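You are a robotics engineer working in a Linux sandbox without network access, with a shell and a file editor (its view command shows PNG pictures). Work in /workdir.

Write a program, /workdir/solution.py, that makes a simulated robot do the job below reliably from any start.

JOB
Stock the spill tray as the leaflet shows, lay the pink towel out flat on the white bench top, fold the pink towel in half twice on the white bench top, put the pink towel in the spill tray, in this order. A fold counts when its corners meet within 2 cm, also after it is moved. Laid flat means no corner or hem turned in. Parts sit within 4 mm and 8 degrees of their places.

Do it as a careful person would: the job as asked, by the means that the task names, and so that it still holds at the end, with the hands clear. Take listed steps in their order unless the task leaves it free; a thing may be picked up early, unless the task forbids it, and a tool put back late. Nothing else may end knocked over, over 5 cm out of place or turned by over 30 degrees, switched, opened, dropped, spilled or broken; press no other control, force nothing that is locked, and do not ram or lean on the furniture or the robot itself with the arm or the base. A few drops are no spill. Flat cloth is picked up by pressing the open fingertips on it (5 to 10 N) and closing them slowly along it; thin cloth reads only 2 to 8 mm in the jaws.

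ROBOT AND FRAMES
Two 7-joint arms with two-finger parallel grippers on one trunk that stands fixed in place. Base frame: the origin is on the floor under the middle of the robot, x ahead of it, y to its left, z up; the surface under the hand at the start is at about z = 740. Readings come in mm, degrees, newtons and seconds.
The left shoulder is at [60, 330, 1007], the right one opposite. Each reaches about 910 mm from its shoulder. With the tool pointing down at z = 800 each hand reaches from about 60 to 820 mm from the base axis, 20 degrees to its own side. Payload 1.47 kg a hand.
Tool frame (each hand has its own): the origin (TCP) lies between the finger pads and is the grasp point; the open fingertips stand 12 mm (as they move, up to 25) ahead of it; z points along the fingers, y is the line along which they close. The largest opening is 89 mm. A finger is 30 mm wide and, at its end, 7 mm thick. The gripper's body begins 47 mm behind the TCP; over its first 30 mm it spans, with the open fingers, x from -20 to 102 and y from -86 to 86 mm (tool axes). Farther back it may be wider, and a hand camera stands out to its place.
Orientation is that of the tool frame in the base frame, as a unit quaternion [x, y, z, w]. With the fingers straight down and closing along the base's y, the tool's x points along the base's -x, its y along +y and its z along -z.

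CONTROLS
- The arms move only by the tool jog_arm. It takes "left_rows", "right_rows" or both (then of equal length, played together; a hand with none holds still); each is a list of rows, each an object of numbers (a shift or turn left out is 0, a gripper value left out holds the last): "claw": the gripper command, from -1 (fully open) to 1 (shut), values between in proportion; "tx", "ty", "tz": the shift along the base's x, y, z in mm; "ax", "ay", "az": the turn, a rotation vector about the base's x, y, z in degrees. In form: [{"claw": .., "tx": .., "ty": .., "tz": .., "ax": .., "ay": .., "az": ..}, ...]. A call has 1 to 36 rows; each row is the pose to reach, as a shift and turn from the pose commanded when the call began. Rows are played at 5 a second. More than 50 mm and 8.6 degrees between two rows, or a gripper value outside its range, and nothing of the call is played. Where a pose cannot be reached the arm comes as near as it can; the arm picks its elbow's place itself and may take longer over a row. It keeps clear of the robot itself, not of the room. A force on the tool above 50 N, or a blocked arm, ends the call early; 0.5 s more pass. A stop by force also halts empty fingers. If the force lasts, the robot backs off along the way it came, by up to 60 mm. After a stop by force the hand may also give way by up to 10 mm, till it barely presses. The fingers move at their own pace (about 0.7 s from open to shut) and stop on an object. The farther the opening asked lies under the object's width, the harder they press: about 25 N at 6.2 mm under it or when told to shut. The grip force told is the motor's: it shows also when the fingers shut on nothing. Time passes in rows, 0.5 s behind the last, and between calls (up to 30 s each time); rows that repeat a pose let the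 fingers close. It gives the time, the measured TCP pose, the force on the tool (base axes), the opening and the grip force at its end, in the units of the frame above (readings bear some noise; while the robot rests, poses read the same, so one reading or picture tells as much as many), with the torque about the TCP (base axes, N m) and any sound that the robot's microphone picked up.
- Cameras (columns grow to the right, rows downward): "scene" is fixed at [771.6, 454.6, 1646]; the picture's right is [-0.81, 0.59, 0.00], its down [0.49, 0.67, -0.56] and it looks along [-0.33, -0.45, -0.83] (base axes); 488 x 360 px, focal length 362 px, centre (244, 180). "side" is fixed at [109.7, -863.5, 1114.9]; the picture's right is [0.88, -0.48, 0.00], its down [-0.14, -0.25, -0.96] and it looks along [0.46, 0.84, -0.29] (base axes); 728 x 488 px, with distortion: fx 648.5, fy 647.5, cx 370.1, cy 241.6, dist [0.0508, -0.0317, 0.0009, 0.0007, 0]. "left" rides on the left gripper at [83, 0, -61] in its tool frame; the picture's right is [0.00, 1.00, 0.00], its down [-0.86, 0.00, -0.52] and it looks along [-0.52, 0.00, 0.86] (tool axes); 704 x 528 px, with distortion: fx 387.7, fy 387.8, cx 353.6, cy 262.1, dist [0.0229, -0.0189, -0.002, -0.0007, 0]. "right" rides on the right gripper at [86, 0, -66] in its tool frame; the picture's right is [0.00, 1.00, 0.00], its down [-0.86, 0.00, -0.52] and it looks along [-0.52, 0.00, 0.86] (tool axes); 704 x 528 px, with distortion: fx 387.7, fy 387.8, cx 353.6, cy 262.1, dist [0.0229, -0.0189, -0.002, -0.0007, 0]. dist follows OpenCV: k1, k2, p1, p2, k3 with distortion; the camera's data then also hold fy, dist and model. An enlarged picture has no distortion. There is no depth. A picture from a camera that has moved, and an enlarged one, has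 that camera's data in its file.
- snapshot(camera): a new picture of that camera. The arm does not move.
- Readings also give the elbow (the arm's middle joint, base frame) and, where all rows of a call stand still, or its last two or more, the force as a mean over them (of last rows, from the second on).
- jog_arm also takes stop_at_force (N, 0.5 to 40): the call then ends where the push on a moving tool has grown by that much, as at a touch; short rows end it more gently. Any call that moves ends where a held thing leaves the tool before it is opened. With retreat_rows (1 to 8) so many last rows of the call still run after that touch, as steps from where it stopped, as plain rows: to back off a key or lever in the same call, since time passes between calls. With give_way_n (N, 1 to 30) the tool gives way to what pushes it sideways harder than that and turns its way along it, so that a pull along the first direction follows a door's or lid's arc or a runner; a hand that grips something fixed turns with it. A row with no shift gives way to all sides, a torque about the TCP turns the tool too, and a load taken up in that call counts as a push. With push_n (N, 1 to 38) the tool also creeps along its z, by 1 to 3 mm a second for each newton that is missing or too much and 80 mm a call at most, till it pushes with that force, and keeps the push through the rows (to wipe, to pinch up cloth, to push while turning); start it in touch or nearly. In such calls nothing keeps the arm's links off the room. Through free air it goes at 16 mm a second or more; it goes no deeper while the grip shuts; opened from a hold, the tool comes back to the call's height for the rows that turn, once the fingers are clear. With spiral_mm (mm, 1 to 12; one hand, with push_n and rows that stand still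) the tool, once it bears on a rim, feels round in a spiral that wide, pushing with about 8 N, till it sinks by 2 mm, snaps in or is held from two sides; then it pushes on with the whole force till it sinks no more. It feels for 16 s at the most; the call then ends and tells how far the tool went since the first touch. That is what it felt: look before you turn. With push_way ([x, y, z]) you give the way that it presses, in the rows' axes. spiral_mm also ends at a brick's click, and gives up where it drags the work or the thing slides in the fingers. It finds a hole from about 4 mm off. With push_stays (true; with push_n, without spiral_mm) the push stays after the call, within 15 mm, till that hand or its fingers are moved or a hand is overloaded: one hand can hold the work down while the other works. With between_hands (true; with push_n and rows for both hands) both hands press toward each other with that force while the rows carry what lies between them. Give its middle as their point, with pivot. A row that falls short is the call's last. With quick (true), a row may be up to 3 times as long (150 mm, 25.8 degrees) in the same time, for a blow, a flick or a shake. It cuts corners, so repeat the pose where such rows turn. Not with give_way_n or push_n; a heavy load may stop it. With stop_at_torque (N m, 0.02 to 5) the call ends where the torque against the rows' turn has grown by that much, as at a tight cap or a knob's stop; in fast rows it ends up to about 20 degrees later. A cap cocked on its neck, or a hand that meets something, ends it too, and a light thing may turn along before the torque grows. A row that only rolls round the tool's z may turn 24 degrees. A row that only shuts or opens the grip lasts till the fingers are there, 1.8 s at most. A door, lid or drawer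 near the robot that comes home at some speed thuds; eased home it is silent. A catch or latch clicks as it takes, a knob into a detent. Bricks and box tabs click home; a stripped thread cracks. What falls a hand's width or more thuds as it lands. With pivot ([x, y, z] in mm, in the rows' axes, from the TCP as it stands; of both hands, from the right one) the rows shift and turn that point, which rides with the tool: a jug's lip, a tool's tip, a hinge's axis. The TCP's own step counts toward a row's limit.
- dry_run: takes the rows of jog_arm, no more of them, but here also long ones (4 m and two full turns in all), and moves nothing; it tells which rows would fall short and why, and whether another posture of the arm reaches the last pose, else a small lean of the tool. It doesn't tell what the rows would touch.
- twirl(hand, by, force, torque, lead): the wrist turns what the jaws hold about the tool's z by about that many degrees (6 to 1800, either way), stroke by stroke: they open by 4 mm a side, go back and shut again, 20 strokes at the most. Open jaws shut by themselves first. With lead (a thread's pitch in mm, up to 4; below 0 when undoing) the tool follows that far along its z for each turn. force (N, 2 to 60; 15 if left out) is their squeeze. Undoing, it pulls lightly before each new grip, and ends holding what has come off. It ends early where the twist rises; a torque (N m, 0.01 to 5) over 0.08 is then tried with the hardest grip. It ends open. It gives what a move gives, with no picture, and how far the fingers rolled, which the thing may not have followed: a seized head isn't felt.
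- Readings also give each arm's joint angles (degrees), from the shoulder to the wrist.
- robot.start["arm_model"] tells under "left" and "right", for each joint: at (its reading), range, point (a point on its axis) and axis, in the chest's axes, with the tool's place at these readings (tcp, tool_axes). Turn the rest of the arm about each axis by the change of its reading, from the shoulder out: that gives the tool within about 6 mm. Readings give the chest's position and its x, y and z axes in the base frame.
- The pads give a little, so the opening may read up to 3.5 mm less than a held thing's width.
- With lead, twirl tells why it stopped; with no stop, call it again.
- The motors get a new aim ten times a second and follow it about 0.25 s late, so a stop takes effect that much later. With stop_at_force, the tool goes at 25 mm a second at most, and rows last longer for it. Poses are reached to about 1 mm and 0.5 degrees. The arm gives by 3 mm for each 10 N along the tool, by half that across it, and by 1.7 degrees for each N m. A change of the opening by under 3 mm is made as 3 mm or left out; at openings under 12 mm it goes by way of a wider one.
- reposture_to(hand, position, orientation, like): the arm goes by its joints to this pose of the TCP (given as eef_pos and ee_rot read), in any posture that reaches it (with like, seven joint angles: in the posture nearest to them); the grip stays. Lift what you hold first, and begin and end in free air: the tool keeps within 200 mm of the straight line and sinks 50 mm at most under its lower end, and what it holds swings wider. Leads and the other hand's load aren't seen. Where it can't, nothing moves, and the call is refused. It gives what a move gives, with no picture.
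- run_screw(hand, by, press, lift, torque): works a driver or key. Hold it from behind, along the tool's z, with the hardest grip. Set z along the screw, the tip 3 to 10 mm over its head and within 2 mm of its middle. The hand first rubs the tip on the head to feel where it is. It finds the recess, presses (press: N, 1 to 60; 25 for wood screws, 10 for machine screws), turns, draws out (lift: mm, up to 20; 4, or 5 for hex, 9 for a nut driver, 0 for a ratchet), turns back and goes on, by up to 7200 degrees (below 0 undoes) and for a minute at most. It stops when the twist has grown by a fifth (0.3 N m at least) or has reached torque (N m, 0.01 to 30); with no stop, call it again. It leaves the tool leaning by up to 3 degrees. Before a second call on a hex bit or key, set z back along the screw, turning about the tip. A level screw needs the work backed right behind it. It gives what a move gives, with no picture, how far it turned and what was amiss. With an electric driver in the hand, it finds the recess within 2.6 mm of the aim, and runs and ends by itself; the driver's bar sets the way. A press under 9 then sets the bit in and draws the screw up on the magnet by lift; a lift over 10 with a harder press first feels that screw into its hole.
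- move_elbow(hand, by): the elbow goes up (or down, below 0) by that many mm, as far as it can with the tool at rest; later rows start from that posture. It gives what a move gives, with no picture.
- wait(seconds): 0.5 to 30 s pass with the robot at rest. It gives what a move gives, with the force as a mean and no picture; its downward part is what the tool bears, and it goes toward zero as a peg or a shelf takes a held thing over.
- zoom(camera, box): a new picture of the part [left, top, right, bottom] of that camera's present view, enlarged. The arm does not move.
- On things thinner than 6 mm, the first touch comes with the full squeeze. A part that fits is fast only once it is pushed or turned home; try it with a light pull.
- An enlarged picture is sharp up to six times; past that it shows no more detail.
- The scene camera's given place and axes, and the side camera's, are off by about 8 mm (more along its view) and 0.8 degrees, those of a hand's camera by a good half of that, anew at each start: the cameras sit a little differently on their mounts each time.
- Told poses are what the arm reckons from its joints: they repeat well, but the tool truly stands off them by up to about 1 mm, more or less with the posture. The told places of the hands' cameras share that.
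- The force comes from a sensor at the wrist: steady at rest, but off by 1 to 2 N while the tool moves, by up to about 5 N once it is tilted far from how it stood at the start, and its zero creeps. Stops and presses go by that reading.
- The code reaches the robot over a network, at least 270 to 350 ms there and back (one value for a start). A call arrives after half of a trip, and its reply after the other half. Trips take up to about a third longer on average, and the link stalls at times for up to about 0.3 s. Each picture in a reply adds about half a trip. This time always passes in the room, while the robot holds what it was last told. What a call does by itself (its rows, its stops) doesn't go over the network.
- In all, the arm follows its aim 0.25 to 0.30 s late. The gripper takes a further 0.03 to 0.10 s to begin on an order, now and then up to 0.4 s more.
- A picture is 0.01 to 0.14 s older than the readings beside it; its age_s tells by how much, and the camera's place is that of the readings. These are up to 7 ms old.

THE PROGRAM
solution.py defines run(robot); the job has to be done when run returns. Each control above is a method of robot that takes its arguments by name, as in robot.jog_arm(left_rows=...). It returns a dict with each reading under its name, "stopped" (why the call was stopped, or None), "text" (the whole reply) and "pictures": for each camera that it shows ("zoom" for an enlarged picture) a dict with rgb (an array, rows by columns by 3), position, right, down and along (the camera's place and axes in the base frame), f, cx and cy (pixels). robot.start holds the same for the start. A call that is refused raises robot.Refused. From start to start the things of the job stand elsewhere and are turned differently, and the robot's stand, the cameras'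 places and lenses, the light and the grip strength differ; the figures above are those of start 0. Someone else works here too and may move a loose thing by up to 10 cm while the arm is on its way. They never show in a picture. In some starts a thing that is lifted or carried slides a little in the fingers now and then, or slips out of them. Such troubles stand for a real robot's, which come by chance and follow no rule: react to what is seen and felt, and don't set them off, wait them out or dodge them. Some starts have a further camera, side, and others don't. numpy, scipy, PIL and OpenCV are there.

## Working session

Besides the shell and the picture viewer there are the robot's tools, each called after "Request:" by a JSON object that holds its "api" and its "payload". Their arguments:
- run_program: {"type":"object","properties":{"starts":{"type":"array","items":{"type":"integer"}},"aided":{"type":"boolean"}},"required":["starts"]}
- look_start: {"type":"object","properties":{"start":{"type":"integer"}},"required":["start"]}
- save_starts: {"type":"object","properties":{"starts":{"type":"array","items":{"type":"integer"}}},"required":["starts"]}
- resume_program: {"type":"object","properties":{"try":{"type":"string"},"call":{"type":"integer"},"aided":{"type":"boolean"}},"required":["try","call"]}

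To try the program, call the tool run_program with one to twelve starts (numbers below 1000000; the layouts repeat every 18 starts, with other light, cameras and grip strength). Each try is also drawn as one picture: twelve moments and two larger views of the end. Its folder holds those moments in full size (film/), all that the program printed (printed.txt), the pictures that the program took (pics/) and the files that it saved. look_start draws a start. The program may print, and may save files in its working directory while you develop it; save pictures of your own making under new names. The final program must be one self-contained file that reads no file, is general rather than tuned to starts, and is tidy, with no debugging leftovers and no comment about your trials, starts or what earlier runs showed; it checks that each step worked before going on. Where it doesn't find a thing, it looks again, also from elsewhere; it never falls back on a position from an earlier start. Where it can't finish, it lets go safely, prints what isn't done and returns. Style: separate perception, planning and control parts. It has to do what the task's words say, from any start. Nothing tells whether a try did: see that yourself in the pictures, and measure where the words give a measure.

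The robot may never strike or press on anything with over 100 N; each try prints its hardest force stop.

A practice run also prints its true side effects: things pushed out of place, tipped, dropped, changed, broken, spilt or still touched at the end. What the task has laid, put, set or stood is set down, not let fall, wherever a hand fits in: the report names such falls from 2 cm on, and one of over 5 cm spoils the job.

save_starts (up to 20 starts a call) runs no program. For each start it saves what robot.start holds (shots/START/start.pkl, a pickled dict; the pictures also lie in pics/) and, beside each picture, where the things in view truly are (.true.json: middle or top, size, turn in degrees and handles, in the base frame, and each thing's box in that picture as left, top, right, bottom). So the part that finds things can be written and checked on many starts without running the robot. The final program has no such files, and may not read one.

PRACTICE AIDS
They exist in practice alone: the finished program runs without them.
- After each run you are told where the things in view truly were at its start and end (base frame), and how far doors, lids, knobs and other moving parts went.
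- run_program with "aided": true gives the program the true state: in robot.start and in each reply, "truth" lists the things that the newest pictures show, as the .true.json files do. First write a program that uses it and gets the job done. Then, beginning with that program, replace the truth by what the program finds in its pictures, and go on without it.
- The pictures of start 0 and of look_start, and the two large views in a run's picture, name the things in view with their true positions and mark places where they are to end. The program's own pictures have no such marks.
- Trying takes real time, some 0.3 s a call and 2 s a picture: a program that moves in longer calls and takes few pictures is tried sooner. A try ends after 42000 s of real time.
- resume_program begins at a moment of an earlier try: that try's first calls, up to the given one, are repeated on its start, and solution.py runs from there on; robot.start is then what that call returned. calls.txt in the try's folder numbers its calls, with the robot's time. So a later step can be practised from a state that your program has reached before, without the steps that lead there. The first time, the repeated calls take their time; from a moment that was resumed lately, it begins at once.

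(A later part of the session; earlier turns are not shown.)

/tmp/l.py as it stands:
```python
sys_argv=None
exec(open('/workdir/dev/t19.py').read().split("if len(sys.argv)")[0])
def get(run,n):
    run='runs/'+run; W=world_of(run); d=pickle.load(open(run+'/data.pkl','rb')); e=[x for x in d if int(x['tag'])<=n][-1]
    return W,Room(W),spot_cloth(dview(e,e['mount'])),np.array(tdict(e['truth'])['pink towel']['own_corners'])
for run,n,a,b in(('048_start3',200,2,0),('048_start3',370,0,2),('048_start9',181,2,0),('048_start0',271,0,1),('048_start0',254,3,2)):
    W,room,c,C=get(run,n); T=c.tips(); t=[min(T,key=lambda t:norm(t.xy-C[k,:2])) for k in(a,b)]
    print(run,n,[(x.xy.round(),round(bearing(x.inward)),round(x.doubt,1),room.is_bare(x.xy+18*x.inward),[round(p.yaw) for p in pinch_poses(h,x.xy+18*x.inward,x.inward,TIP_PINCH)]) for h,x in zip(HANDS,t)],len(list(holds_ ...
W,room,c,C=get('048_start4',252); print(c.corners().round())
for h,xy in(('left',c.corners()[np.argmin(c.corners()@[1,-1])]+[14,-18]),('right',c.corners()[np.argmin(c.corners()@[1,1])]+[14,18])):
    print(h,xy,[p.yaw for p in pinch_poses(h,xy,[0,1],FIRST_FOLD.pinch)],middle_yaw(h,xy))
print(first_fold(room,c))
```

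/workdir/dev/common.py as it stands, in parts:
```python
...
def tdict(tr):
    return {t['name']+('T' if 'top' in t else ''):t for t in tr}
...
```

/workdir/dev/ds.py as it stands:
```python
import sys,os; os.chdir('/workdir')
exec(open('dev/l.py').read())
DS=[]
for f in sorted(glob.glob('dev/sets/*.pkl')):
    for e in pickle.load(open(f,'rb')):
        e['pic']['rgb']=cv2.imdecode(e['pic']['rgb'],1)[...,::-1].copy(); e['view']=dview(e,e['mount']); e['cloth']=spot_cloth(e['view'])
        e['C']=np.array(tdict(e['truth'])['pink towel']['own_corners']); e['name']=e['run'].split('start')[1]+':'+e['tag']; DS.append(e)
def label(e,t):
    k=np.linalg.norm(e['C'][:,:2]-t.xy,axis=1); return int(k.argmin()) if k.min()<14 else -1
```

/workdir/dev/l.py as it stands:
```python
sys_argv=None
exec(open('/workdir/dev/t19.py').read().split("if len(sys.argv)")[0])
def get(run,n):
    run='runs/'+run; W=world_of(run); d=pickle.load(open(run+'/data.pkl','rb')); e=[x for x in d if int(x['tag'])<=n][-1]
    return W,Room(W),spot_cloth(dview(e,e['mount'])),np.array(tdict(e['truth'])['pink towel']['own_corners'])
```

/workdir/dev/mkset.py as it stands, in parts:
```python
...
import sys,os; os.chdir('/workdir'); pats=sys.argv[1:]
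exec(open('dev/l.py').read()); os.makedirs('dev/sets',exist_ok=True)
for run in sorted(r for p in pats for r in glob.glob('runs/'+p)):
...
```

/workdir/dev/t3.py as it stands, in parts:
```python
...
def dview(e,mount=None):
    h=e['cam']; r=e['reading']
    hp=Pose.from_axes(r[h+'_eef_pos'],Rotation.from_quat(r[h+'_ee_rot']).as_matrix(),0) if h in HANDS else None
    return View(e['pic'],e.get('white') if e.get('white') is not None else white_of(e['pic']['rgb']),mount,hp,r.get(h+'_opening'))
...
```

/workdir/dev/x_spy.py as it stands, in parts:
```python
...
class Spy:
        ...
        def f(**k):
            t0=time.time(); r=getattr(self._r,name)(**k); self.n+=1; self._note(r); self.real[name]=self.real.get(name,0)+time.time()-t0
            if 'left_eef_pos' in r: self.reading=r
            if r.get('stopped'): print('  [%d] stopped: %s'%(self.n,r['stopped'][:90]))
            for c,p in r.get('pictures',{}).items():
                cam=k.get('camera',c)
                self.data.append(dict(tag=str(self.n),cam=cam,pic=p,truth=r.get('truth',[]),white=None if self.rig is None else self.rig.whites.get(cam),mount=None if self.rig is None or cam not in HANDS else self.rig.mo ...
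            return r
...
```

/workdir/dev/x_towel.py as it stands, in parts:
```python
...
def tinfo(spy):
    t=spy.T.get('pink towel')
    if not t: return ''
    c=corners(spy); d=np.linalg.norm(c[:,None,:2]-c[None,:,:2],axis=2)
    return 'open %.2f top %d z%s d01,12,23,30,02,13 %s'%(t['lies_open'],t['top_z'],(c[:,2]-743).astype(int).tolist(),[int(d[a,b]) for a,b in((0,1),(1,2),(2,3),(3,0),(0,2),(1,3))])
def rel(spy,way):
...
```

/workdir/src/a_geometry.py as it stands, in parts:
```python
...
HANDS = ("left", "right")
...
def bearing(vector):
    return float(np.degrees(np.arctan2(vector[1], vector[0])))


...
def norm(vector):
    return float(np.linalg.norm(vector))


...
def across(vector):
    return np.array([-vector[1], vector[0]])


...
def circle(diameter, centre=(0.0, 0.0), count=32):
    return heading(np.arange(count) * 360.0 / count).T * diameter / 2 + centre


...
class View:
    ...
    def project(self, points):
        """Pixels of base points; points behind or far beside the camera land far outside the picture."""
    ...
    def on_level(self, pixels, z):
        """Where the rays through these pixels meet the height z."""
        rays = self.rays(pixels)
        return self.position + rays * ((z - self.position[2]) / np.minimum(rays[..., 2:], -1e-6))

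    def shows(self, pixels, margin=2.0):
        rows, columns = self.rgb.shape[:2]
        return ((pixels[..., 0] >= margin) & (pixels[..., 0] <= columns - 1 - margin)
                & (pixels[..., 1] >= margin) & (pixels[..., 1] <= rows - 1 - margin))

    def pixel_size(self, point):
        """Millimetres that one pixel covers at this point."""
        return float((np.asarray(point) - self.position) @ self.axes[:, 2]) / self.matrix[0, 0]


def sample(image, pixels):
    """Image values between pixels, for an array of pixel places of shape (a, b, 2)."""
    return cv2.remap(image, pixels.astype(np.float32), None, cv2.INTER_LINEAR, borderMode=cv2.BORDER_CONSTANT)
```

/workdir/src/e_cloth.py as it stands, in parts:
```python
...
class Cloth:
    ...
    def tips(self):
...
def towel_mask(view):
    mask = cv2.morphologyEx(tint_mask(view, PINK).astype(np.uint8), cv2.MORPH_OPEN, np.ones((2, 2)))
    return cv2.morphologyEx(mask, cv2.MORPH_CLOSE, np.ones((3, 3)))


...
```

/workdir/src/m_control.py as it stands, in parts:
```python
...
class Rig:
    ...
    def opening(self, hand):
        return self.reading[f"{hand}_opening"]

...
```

View /workdir/view/a.png

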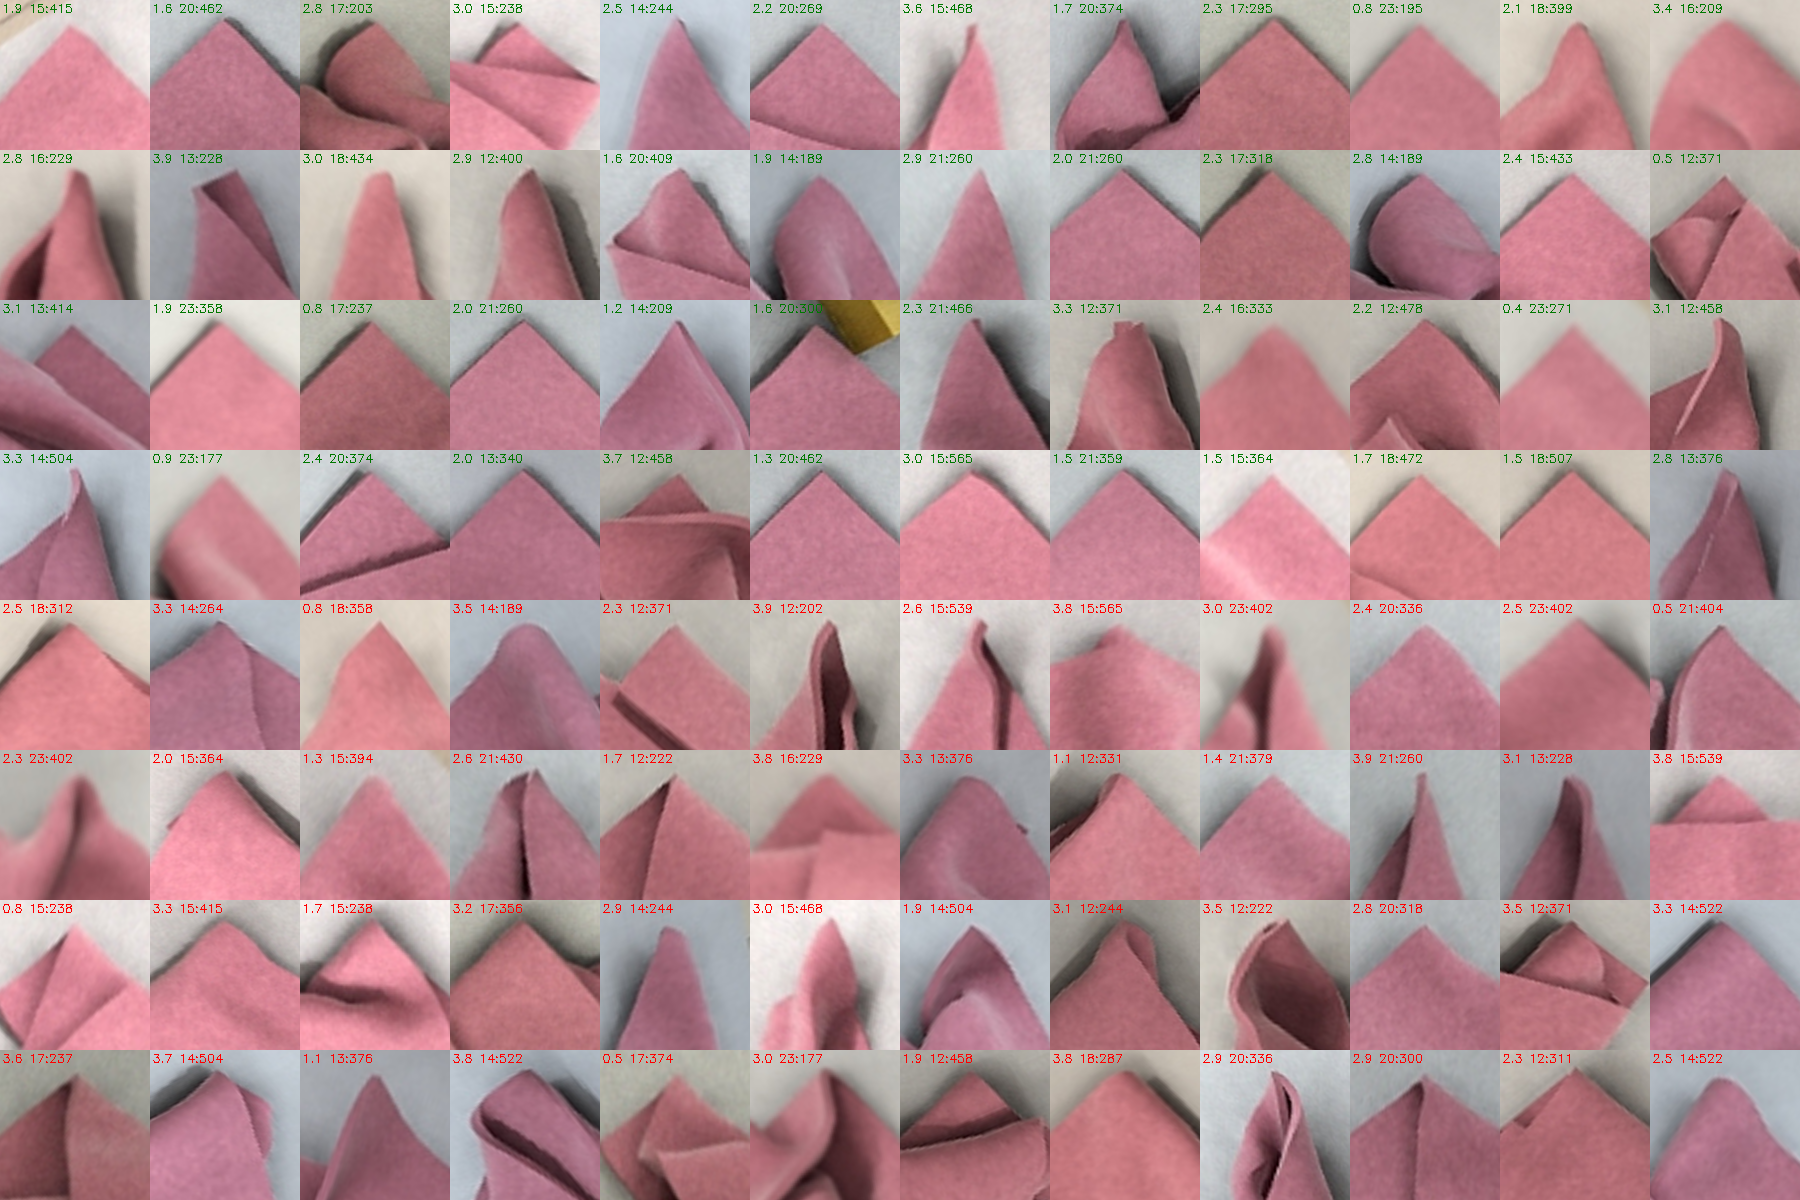

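```bash
cd /workdir && cat > /tmp/t.py <<'EOF'
exec(open('/workdir/dev/ds.py').read())
from scipy.optimize import minimize
def line(P):
    m=P.mean(0); u=np.linalg.svd(P-m)[2][0]; u*=np.sign(u@(P[-1]-P[0])); return m,u,np.std((P-m)@across(u))
def crease_map(e):
    v=e['view']; g=np.log(cv2.GaussianBlur(v.rgb[...,0].astype(np.float32)+v.rgb[...,1]+v.rgb[...,2],(0,0),1.0)+10)
    m=cv2.erode(towel_mask(v),np.ones((7,7)))>0; G=np.hypot(*np.gradient(g)); ys,xs=np.nonzero(m)
    return v.on_level(np.stack([xs,ys],1),746.)[:,:2],G[m]
rows=[];Y=[]
for e in DS:
    c=e['cloth']
    if c.cover>0.9: continue
    P,G=crease_map(e); O=c.outline; n=len(O)
    for t in c.tips():
        k=np.linalg.norm(O-t.xy,axis=1).argmin(); f={}
        for nm,a,b in(('s',3,14),('l',4,30)):
            (m1,u1,r1),(m2,u2,r2)=[line(O[(k+s*np.arange(a,b))%n]) for s in(-1,1)]
            ang=(bearing(u1)-bearing(u2))%360; f['ang'+nm]=ang; f['rms'+nm]=r1+r2
            try: X=m1+u1*np.linalg.solve(np.array([u1,-u2]).T,m2-m1)[0]; f['gap'+nm]=min(np.linalg.norm(O-X,axis=1).min()*np.tan(np.radians(min(ang,120)/2)),12)
            except: f['gap'+nm]=12
        d=np.linalg.norm(P-t.xy,axis=1)
        for r in(22,35,50): f['cr%d'%r]=np.percentile(G[d<r],95) if (d<r).sum()>3 else 0.06
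        f['old']=t.doubt; f['out']=norm(t.xy-c.middle); f['how']=e['how']; rows.append(f); Y.append(label(e,t)>=0)
Y=np.array(Y); F={k:np.array([r[k] for r in rows]) for k in rows[0]}
def fit(name,cols,sel=slice(None)):
    X=np.stack([np.ones(len(Y))]+cols,1)[sel]; y=Y[sel]; L=lambda w:np.mean(np.logaddexp(0,np.where(y,1,-1)*(X@w)))
    r=minimize(L,np.zeros(X.shape[1])); s=X@r.x; print(name,'loss %.3f'%r.fun,np.round(r.x,3).tolist(),[(int(y[(s>=a)&(s<b)].sum()),int((~y)[(s>=a)&(s<b)].sum())) for a,b in((-9,-3),(-3,-2),(-2,-1),(-1,0),(0,1),(1,2),(2,99))])
lg=np.log; blunt=np.maximum(F['angs']-90,0); sharp=np.maximum(90-F['angs'],0)
fit('old',[F['old']])
fit('ang',[blunt,sharp])
for k in('rmss','rmsl','cr22','cr35','cr50'): fit(k,[blunt,sharp,lg(F[k])])
fit('gap',[blunt,sharp,F['gaps']]); fit('out',[blunt,sharp,F['out']]); fit('angl',[blunt,sharp,lg(abs(F['angl']-90)+2)])
fit('all',[blunt,sharp,F['gaps'],lg(F['rmss']),lg(F['rmsl']),lg(F['cr22']),lg(F['cr35']),F['out'],lg(abs(F['angl']-90)+2)])
fit('few',[blunt,F['gaps'],lg(F['cr22']),F['out'],lg(abs(F['angl']-90)+2)])
S=F['angs']>65
fit('few>65',[blunt,F['gaps'],lg(F['cr22']),F['out'],lg(abs(F['angl']-90)+2)],S)
fit('few>65',[blunt,F['gaps'],lg(F['cr22']),lg(F['rmss']),lg(abs(F['angs']-90)+2)],S); fit('old>65',[F['old']],S)
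EOF
python /tmp/t.py
```

```text
old loss 0.463 [-2.513, 0.705] [(0, 0), (17, 4), (100, 23), (103, 53), (23, 44), (13, 46), (5, 147)]
ang loss 0.546 [-0.852, 0.108, 0.01] [(0, 0), (0, 0), (0, 0), (230, 121), (19, 40), (6, 47), (6, 109)]
rmss loss 0.499 [0.256, 0.103, -0.009, 1.283] [(1, 1), (11, 0), (86, 18), (116, 56), (33, 66), (4, 60), (10, 116)]
rmsl loss 0.526 [-1.083, 0.104, 0.008, 0.532] [(0, 0), (0, 0), (69, 10), (136, 96), (41, 51), (5, 50), (10, 110)]
cr22 loss 0.460 [4.097, 0.077, -0.013, 1.326] [(0, 0), (9, 0), (145, 22), (62, 53), (22, 45), (14, 59), (9, 138)]
cr35 loss 0.472 [2.905, 0.088, -0.005, 1.092] [(0, 0), (7, 0), (137, 31), (62, 34), (30, 66), (17, 58), (8, 128)]
cr50 loss 0.472 [2.626, 0.094, -0.004, 1.085] [(0, 0), (14, 0), (127, 28), (54, 37), (52, 74), (7, 52), (7, 126)]
gap loss 0.472 [-2.726, 0.11, -0.002, 0.659] [(0, 0), (14, 10), (89, 18), (118, 54), (25, 44), (10, 53), (5, 138)]
out loss 0.532 [0.687, 0.104, 0.024, -0.01] [(0, 0), (0, 0), (39, 18), (177, 96), (32, 47), (6, 45), (7, 111)]
angl loss 0.528 [-1.91, 0.087, -0.007, 0.479] [(0, 0), (0, 0), (65, 20), (154, 87), (28, 50), (7, 50), (7, 110)]
all loss 0.403 [2.167, 0.068, -0.033, 0.536, 0.529, -0.367, 0.935, 0.246, -0.002, 0.312] [(4, 1), (63, 5), (104, 17), (47, 30), (21, 49), (13, 50), (9, 165)]
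few loss 0.413 [2.149, 0.085, 0.541, 1.055, -0.005, 0.043] [(1, 0), (58, 6), (106, 14), (51, 42), (24, 40), (11, 54), (10, 161)]
few>65 loss 0.324 [1.417, 0.084, 1.068, 1.393, -0.003, 0.114] [(28, 0), (68, 3), (52, 9), (24, 26), (16, 23), (11, 47), (6, 179)]
few>65 loss 0.323 [0.544, 0.062, 1.039, 1.415, 0.039, 0.477] [(31, 0), (71, 4), (46, 11), (26, 20), (13, 25), (11, 47), (7, 180)]
old>65 loss 0.427 [-2.475, 0.726] [(0, 0), (14, 4), (95, 18), (61, 36), (19, 36), (11, 40), (5, 153)]
```

```bash
cd /workdir && cat >> dev/ds.py <<'EOF'
def sheet(es,cols=9,k=0.4,marks=lambda e:[]):
    ims=[]
    for e in es:
        v=e['view']; m=e['cloth'].middle; S=260; g=np.arange(-S,S,1/k); X,Y=np.meshgrid(-g,-g,indexing='ij')
        im=sample(v.rgb,v.project(np.stack([X+m[0],Y+m[1],np.full(X.shape,746.)],-1)))[...,::-1]; im=np.clip((im.astype(float)-40)*1.35,0,255).astype(np.uint8)
        px=lambda p:(int((m[1]-p[1]+S)*k),int((m[0]-p[0]+S)*k))
        for i,c in enumerate(e['C']): cv2.circle(im,px(c),2,(255,0,0),-1); cv2.putText(im,str(i),px(c),0,0.45,(255,0,0),1)
        for q in marks(e): cv2.drawMarker(im,px(q),(0,160,0),cv2.MARKER_CROSS,12,2)
        cv2.putText(im,e['name']+' '+e.get('note',''),(3,14),0,0.5,(0,110,255),2); ims.append(im)
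    ims+=[np.zeros_like(ims[0])]*(-len(ims)%cols); cv2.imwrite('view/a.png',np.vstack([np.hstack(ims[i:i+cols]) for i in range(0,len(ims),cols)]))
EOF
cat > /tmp/t.py <<'EOF'
exec(open('/workdir/dev/ds.py').read())
bad=[];n=[0,0,0]
for e in DS:
    if e['how']!='trail': continue
    c=e['cloth']; top=c.outline[c.outline[:,1].argmax()]; d=np.linalg.norm(e['C'][:,:2]-top,axis=1); a=d.argmin()
    if d.min()>40: n[0]+=1; continue
    L=[label(e,t) for t in c.tips()]
    if a in L and (a+2)%4 in L: n[1]+=1
    else: n[2]+=1; bad.append(e)
print('false corner',n[0],'both',n[1],'not',n[2])
N={e['name']:i for i,e in enumerate(DS)}; ex=[]
for nm in '16:309 18:330 18:287 13:414 16:371 14:244 23:230 23:425 23:447'.split():
    i=min((abs(int(k.split(':')[1])-int(nm.split(':')[1])),i) for k,i in N.items() if k.split(':')[0]==nm.split(':')[0])[1]; ex.append(i)
sheet(bad[:27]+[DS[0]]*(-len(bad[:27])%9)+[DS[i] for i in ex]+[DS[i+1] for i in ex]+[e for e in DS if e['how']=='start'][1:10])
EOF
python /tmp/t.py
```

```text
false corner 24 both 21 not 20
```

View /workdir/view/a.png

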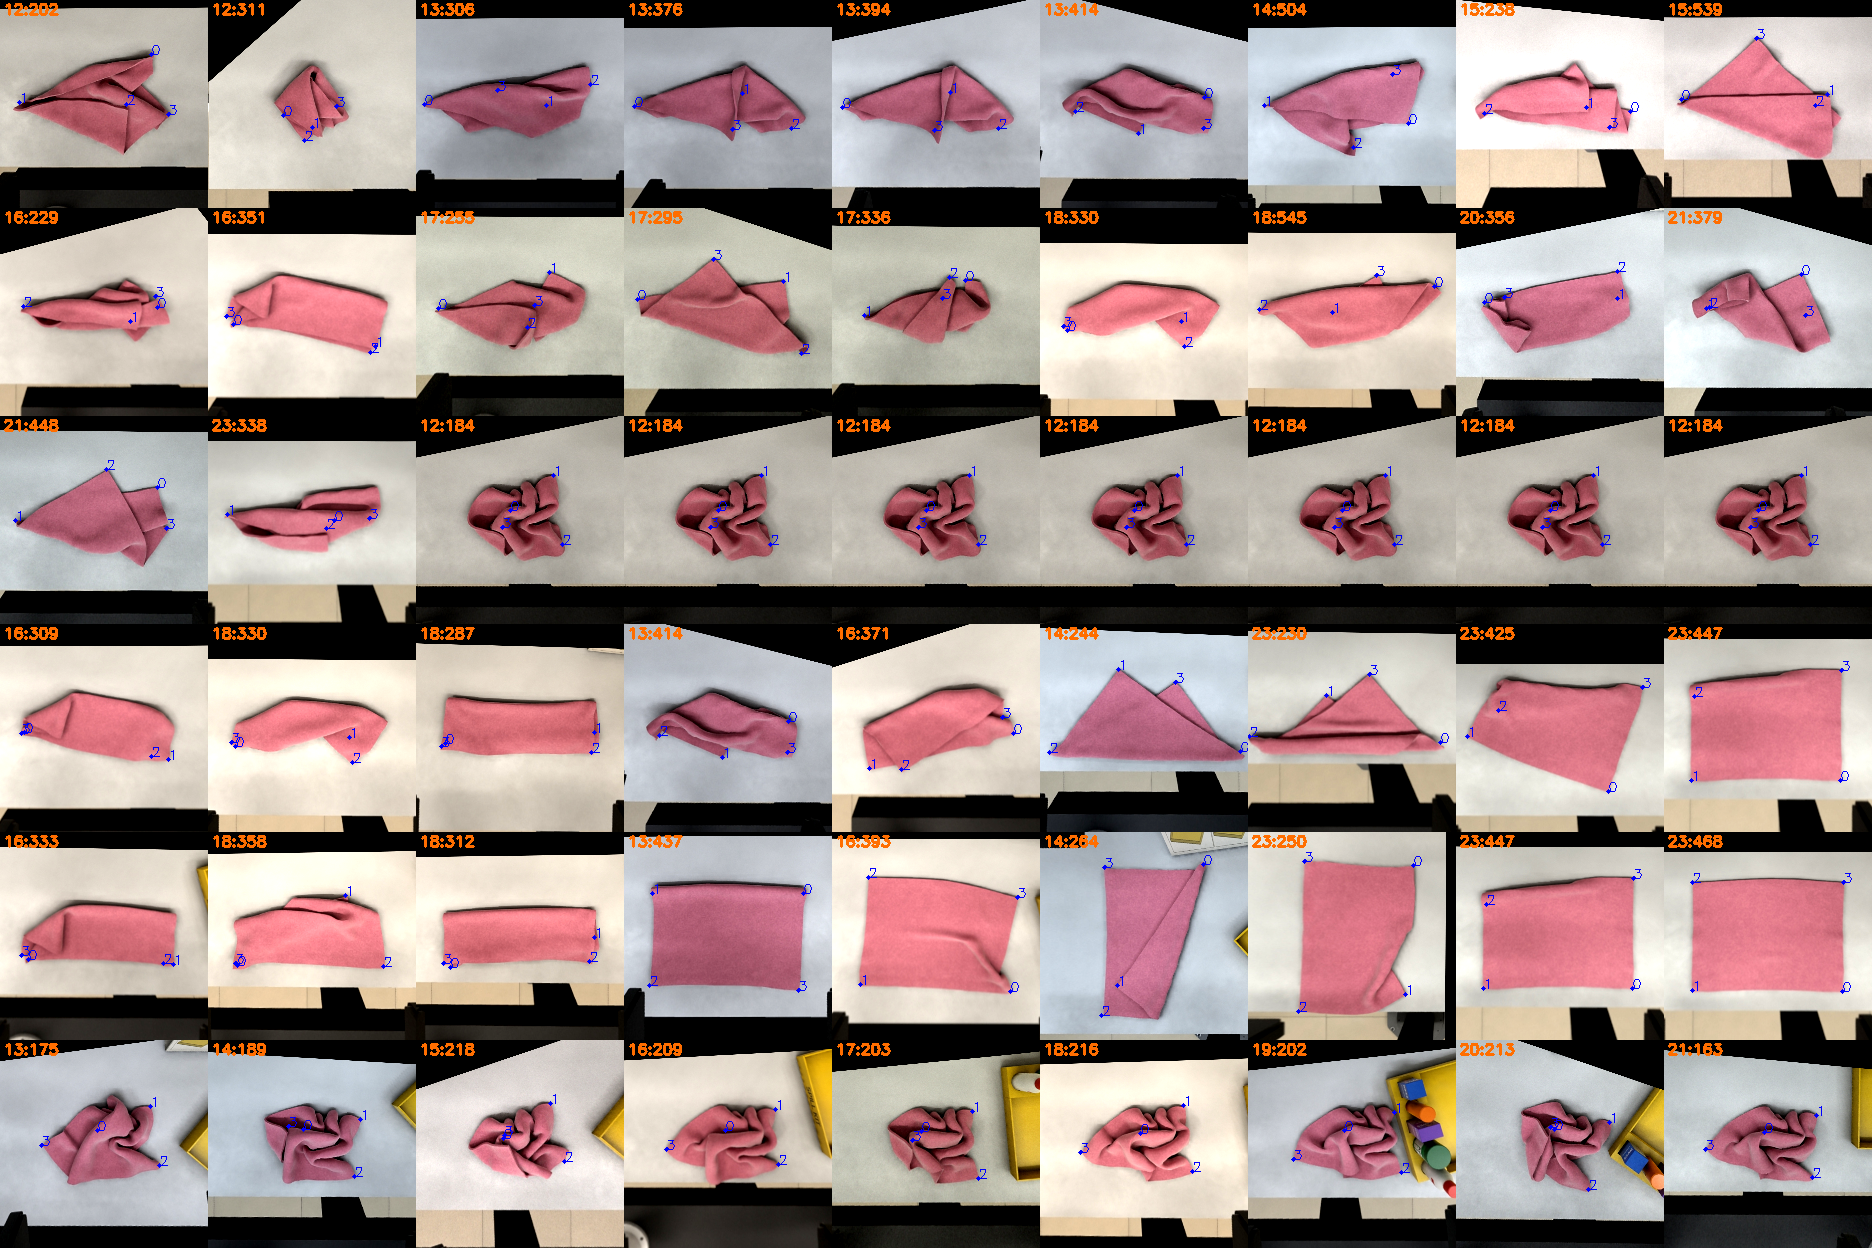

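```bash
cd /workdir && grep -h "observe f1" runs/04[5-8]*/log.txt | sed 's/d01,12,23,30,02,13//; s/cover.*ang/ang/' | cut -c1-170 | head -30; ls runs | cut -d_ -f1 | uniq -c | awk '$1>3{printf "%s:%s ",$2,$1}'; grep -n "def first_fold" -B12 -A45 dev/old_i_cloth_plan.py.txt | head -90
```

```text
  [500 t1158] observe f1 ang 3 sides [381 136 376 134] mis [7 9 6] dbt 1.8 | open 0.51 top 759 z[11, 16, 1, 1]  [370, 2, 374, 12, 368, 376] REL [[11, 6], [-2, 2]]
  [350 t799] observe f1 ang 0 sides [375 140 378 136] mis [5 6 4] dbt 1.8 | open 0.50 top 760 z[9, 14, 0, 0]  [372, 13, 377, 12, 377, 372] REL [[13, 5], [12, 0]]
  [356 t822] observe f1 ang -2 sides [377 138 379 134] mis [7 5 1] dbt 1.0 | open 0.51 top 760 z[13, 13, 0, 0]  [372, 7, 376, 3, 373, 375] REL [[0, 3], [7, -1]]
  [304 t692] observe f1 ang -5 sides [379 135 371 146] mis [8 7 1] dbt 2.4 | open 0.51 top 757 z[2, 0, 7, 14]  [371, 7, 369, 18, 378, 362] REL [[17, 8], [1, 7]]
  [404 t894] observe f1 ang 0 sides [380 136 374 136] mis [5 6 3] dbt 2.0 | open 0.52 top 757 z[0, 0, 8, 11]  [377, 12, 373, 7, 373, 377] REL [[12, 4], [7, 0]]
005:6 026:12 027:12 048:12 070:12 273-            if room.fits_pinch(dict(zip(hands, poses)), fold.pinch) and room.fits(leaving, fold.release):
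274-                return paths
275-    return None
276-
277-
278-def toward_right_hand(cloth):
279-    """The direction along the towel's length in which its end lies nearer to the right shoulder."""
280-    corners = cloth.corners()
281-    along = unit(corners[1] + corners[2] - corners[0] - corners[3])
282-    return along * np.sign(along @ (SHOULDER["right"][:2] - cloth.middle))
283-
284-
285:def first_fold(room, cloth):
286-    """Both hands take a long edge onto the other. The upper layer is laid a little toward the end that will lie
287-    still in the second fold, in which it creeps the other way. Returns the paths and their way, or None."""
288-    creep = LAYER_CREEP * toward_right_hand(cloth)
289-    for first in ([1, 0], [-1, 0]):
290-        inward = across(creep) * np.sign(across(creep) @ first)
291-        corners = cloth.side_facing(inward)
292-        way, along = unit(corners[2] + corners[3] - corners[0] - corners[1]), unit(corners[1] - corners[0])
293-        lanes = [(corners[0] + 18 * along, corners[3] + 18 * along + creep),
294-                 (corners[1] - 18 * along, corners[2] - 18 * along + creep)]
295-        paths = fold_paths(room, cloth, FIRST_FOLD, lanes, way, along)
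296-        if paths:
297-            return paths, way
298-    return None
299-
300-
301-def second_fold(room, cloth, loose_way):
302-    """One hand takes the far end onto the end nearer to the right hand, holding it nearer to the loose edges."""
303-    corners = cloth.side_facing(loose_way)
304-    way = toward_right_hand(cloth)
305-    start, end = sorted(corners[:2], key=lambda corner: corner @ way)
306-    way = unit(end - start)
307-    inward = across(way) * np.sign(across(way) @ -loose_way)
308-    paths = fold_paths(room, cloth, SECOND_FOLD, [(start + 58 * inward, end + 58 * inward)], way, way)
309-    return paths and (paths, way)
310-
311-
312-# The folded towel is pinched so far inside its loose end and off its middle, toward its closed side.
313-PILE_INSET, PILE_OFFSET = 26.0, 10.0
314-PILE_DEPTH = 28.0
315-PILE_HIGH_Z = 1050.0
316-# Steps toward its loose end, toward its open side and up, and the fingers' lean in the first two of these ways.
317-# The first lean keeps it from kinking; the second, and the sweep sideways, lay its loose layers outward.
318-PILE_LIFT = ((0, 0, 25, 8, 0), (-12, 0, 70, 24, 0), (-35, 0, 130, 40, 0), (-35, 0, 180, 40, 0))
319-PILE_LAY = ((-110, 16, 190, 40, 0), (-110, 16, 140, 40, 0), (-64, 28, 110, 32, 8), (-28, 42, 70, 20, 18),
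320-            (-12, 24, 42, 10, 18), (-4, 2, 22, 3, 10), (0, 0, 5, 0, 0))
321-
322-
323-def pile_poses(flat, onward, outward, steps):
324-    """The right hand's poses for these steps from where the pile lies flat, leaning as far as the arm can."""
325-    poses = []
326-    for along, aside, up, lean, roll in steps:
327-        spot = flat.shifted([*(along * onward + aside * outward), up])
328-        leant = [replace(spot, lean=angle * onward + roll * outward) for angle in np.arange(lean, -1, -4)]
329-        leant = [pose.shifted(-PILE_DEPTH * (pose.axes[:, 2] + UP)) for pose in leant]
330-        away = 10 * unit((spot.pos - SHOULDER["right"])[:2])
```

```bash
cd /workdir && cat > dev/cc.py <<'EOF'
"""cc.py pattern... : crops round the four corners in every picture where they lie together"""
import sys,os; os.chdir('/workdir'); pats=sys.argv[1:]
exec(open('dev/l.py').read()); rows=[]; N=int(os.environ.get('N',300))
for run in sorted(r for p in pats for r in glob.glob('runs/'+p)):
    ims=[]
    for e in pickle.load(open(run+'/data.pkl','rb')):
        t=tdict(e['truth']).get('pink towel')
        if not t or e['cam'] not in HANDS: continue
        C=np.array(t['own_corners'])
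        if np.ptp(C,axis=0).max()>40 or e['reading'][e['cam']+'_opening']<20: continue
        v=dview(e,e['mount']); m=v.project(C.mean(0)); k=N/(100/v.pixel_size(C.mean(0)))
        if not v.shows(m): continue
        im=cv2.warpAffine(v.rgb,np.array([[k,0,N/2-k*m[0]],[0,k,N/2-k*m[1]]]),(N,N),flags=cv2.INTER_CUBIC)[...,::-1].copy()
        for c,col in zip(C[np.argsort(C[:,2])],((255,0,0),(0,160,0),(0,255,255),(0,0,0))): cv2.circle(im,tuple(((v.project(c)-m)*k+N/2).astype(int).tolist()),2,col,-1)
        cv2.putText(im,run.split('start')[1]+':'+e['tag'],(3,14),0,0.5,(0,110,255),2); ims.append(im)
    rows+=ims
c=1800//N; rows+=[np.zeros_like(rows[0])]*(-len(rows)%c); cv2.imwrite('view/a.png',np.vstack([np.hstack(rows[i:i+c]) for i in range(0,len(rows),c)]))
EOF
python dev/cc.py '070_*'
```

```text
(no output)
```

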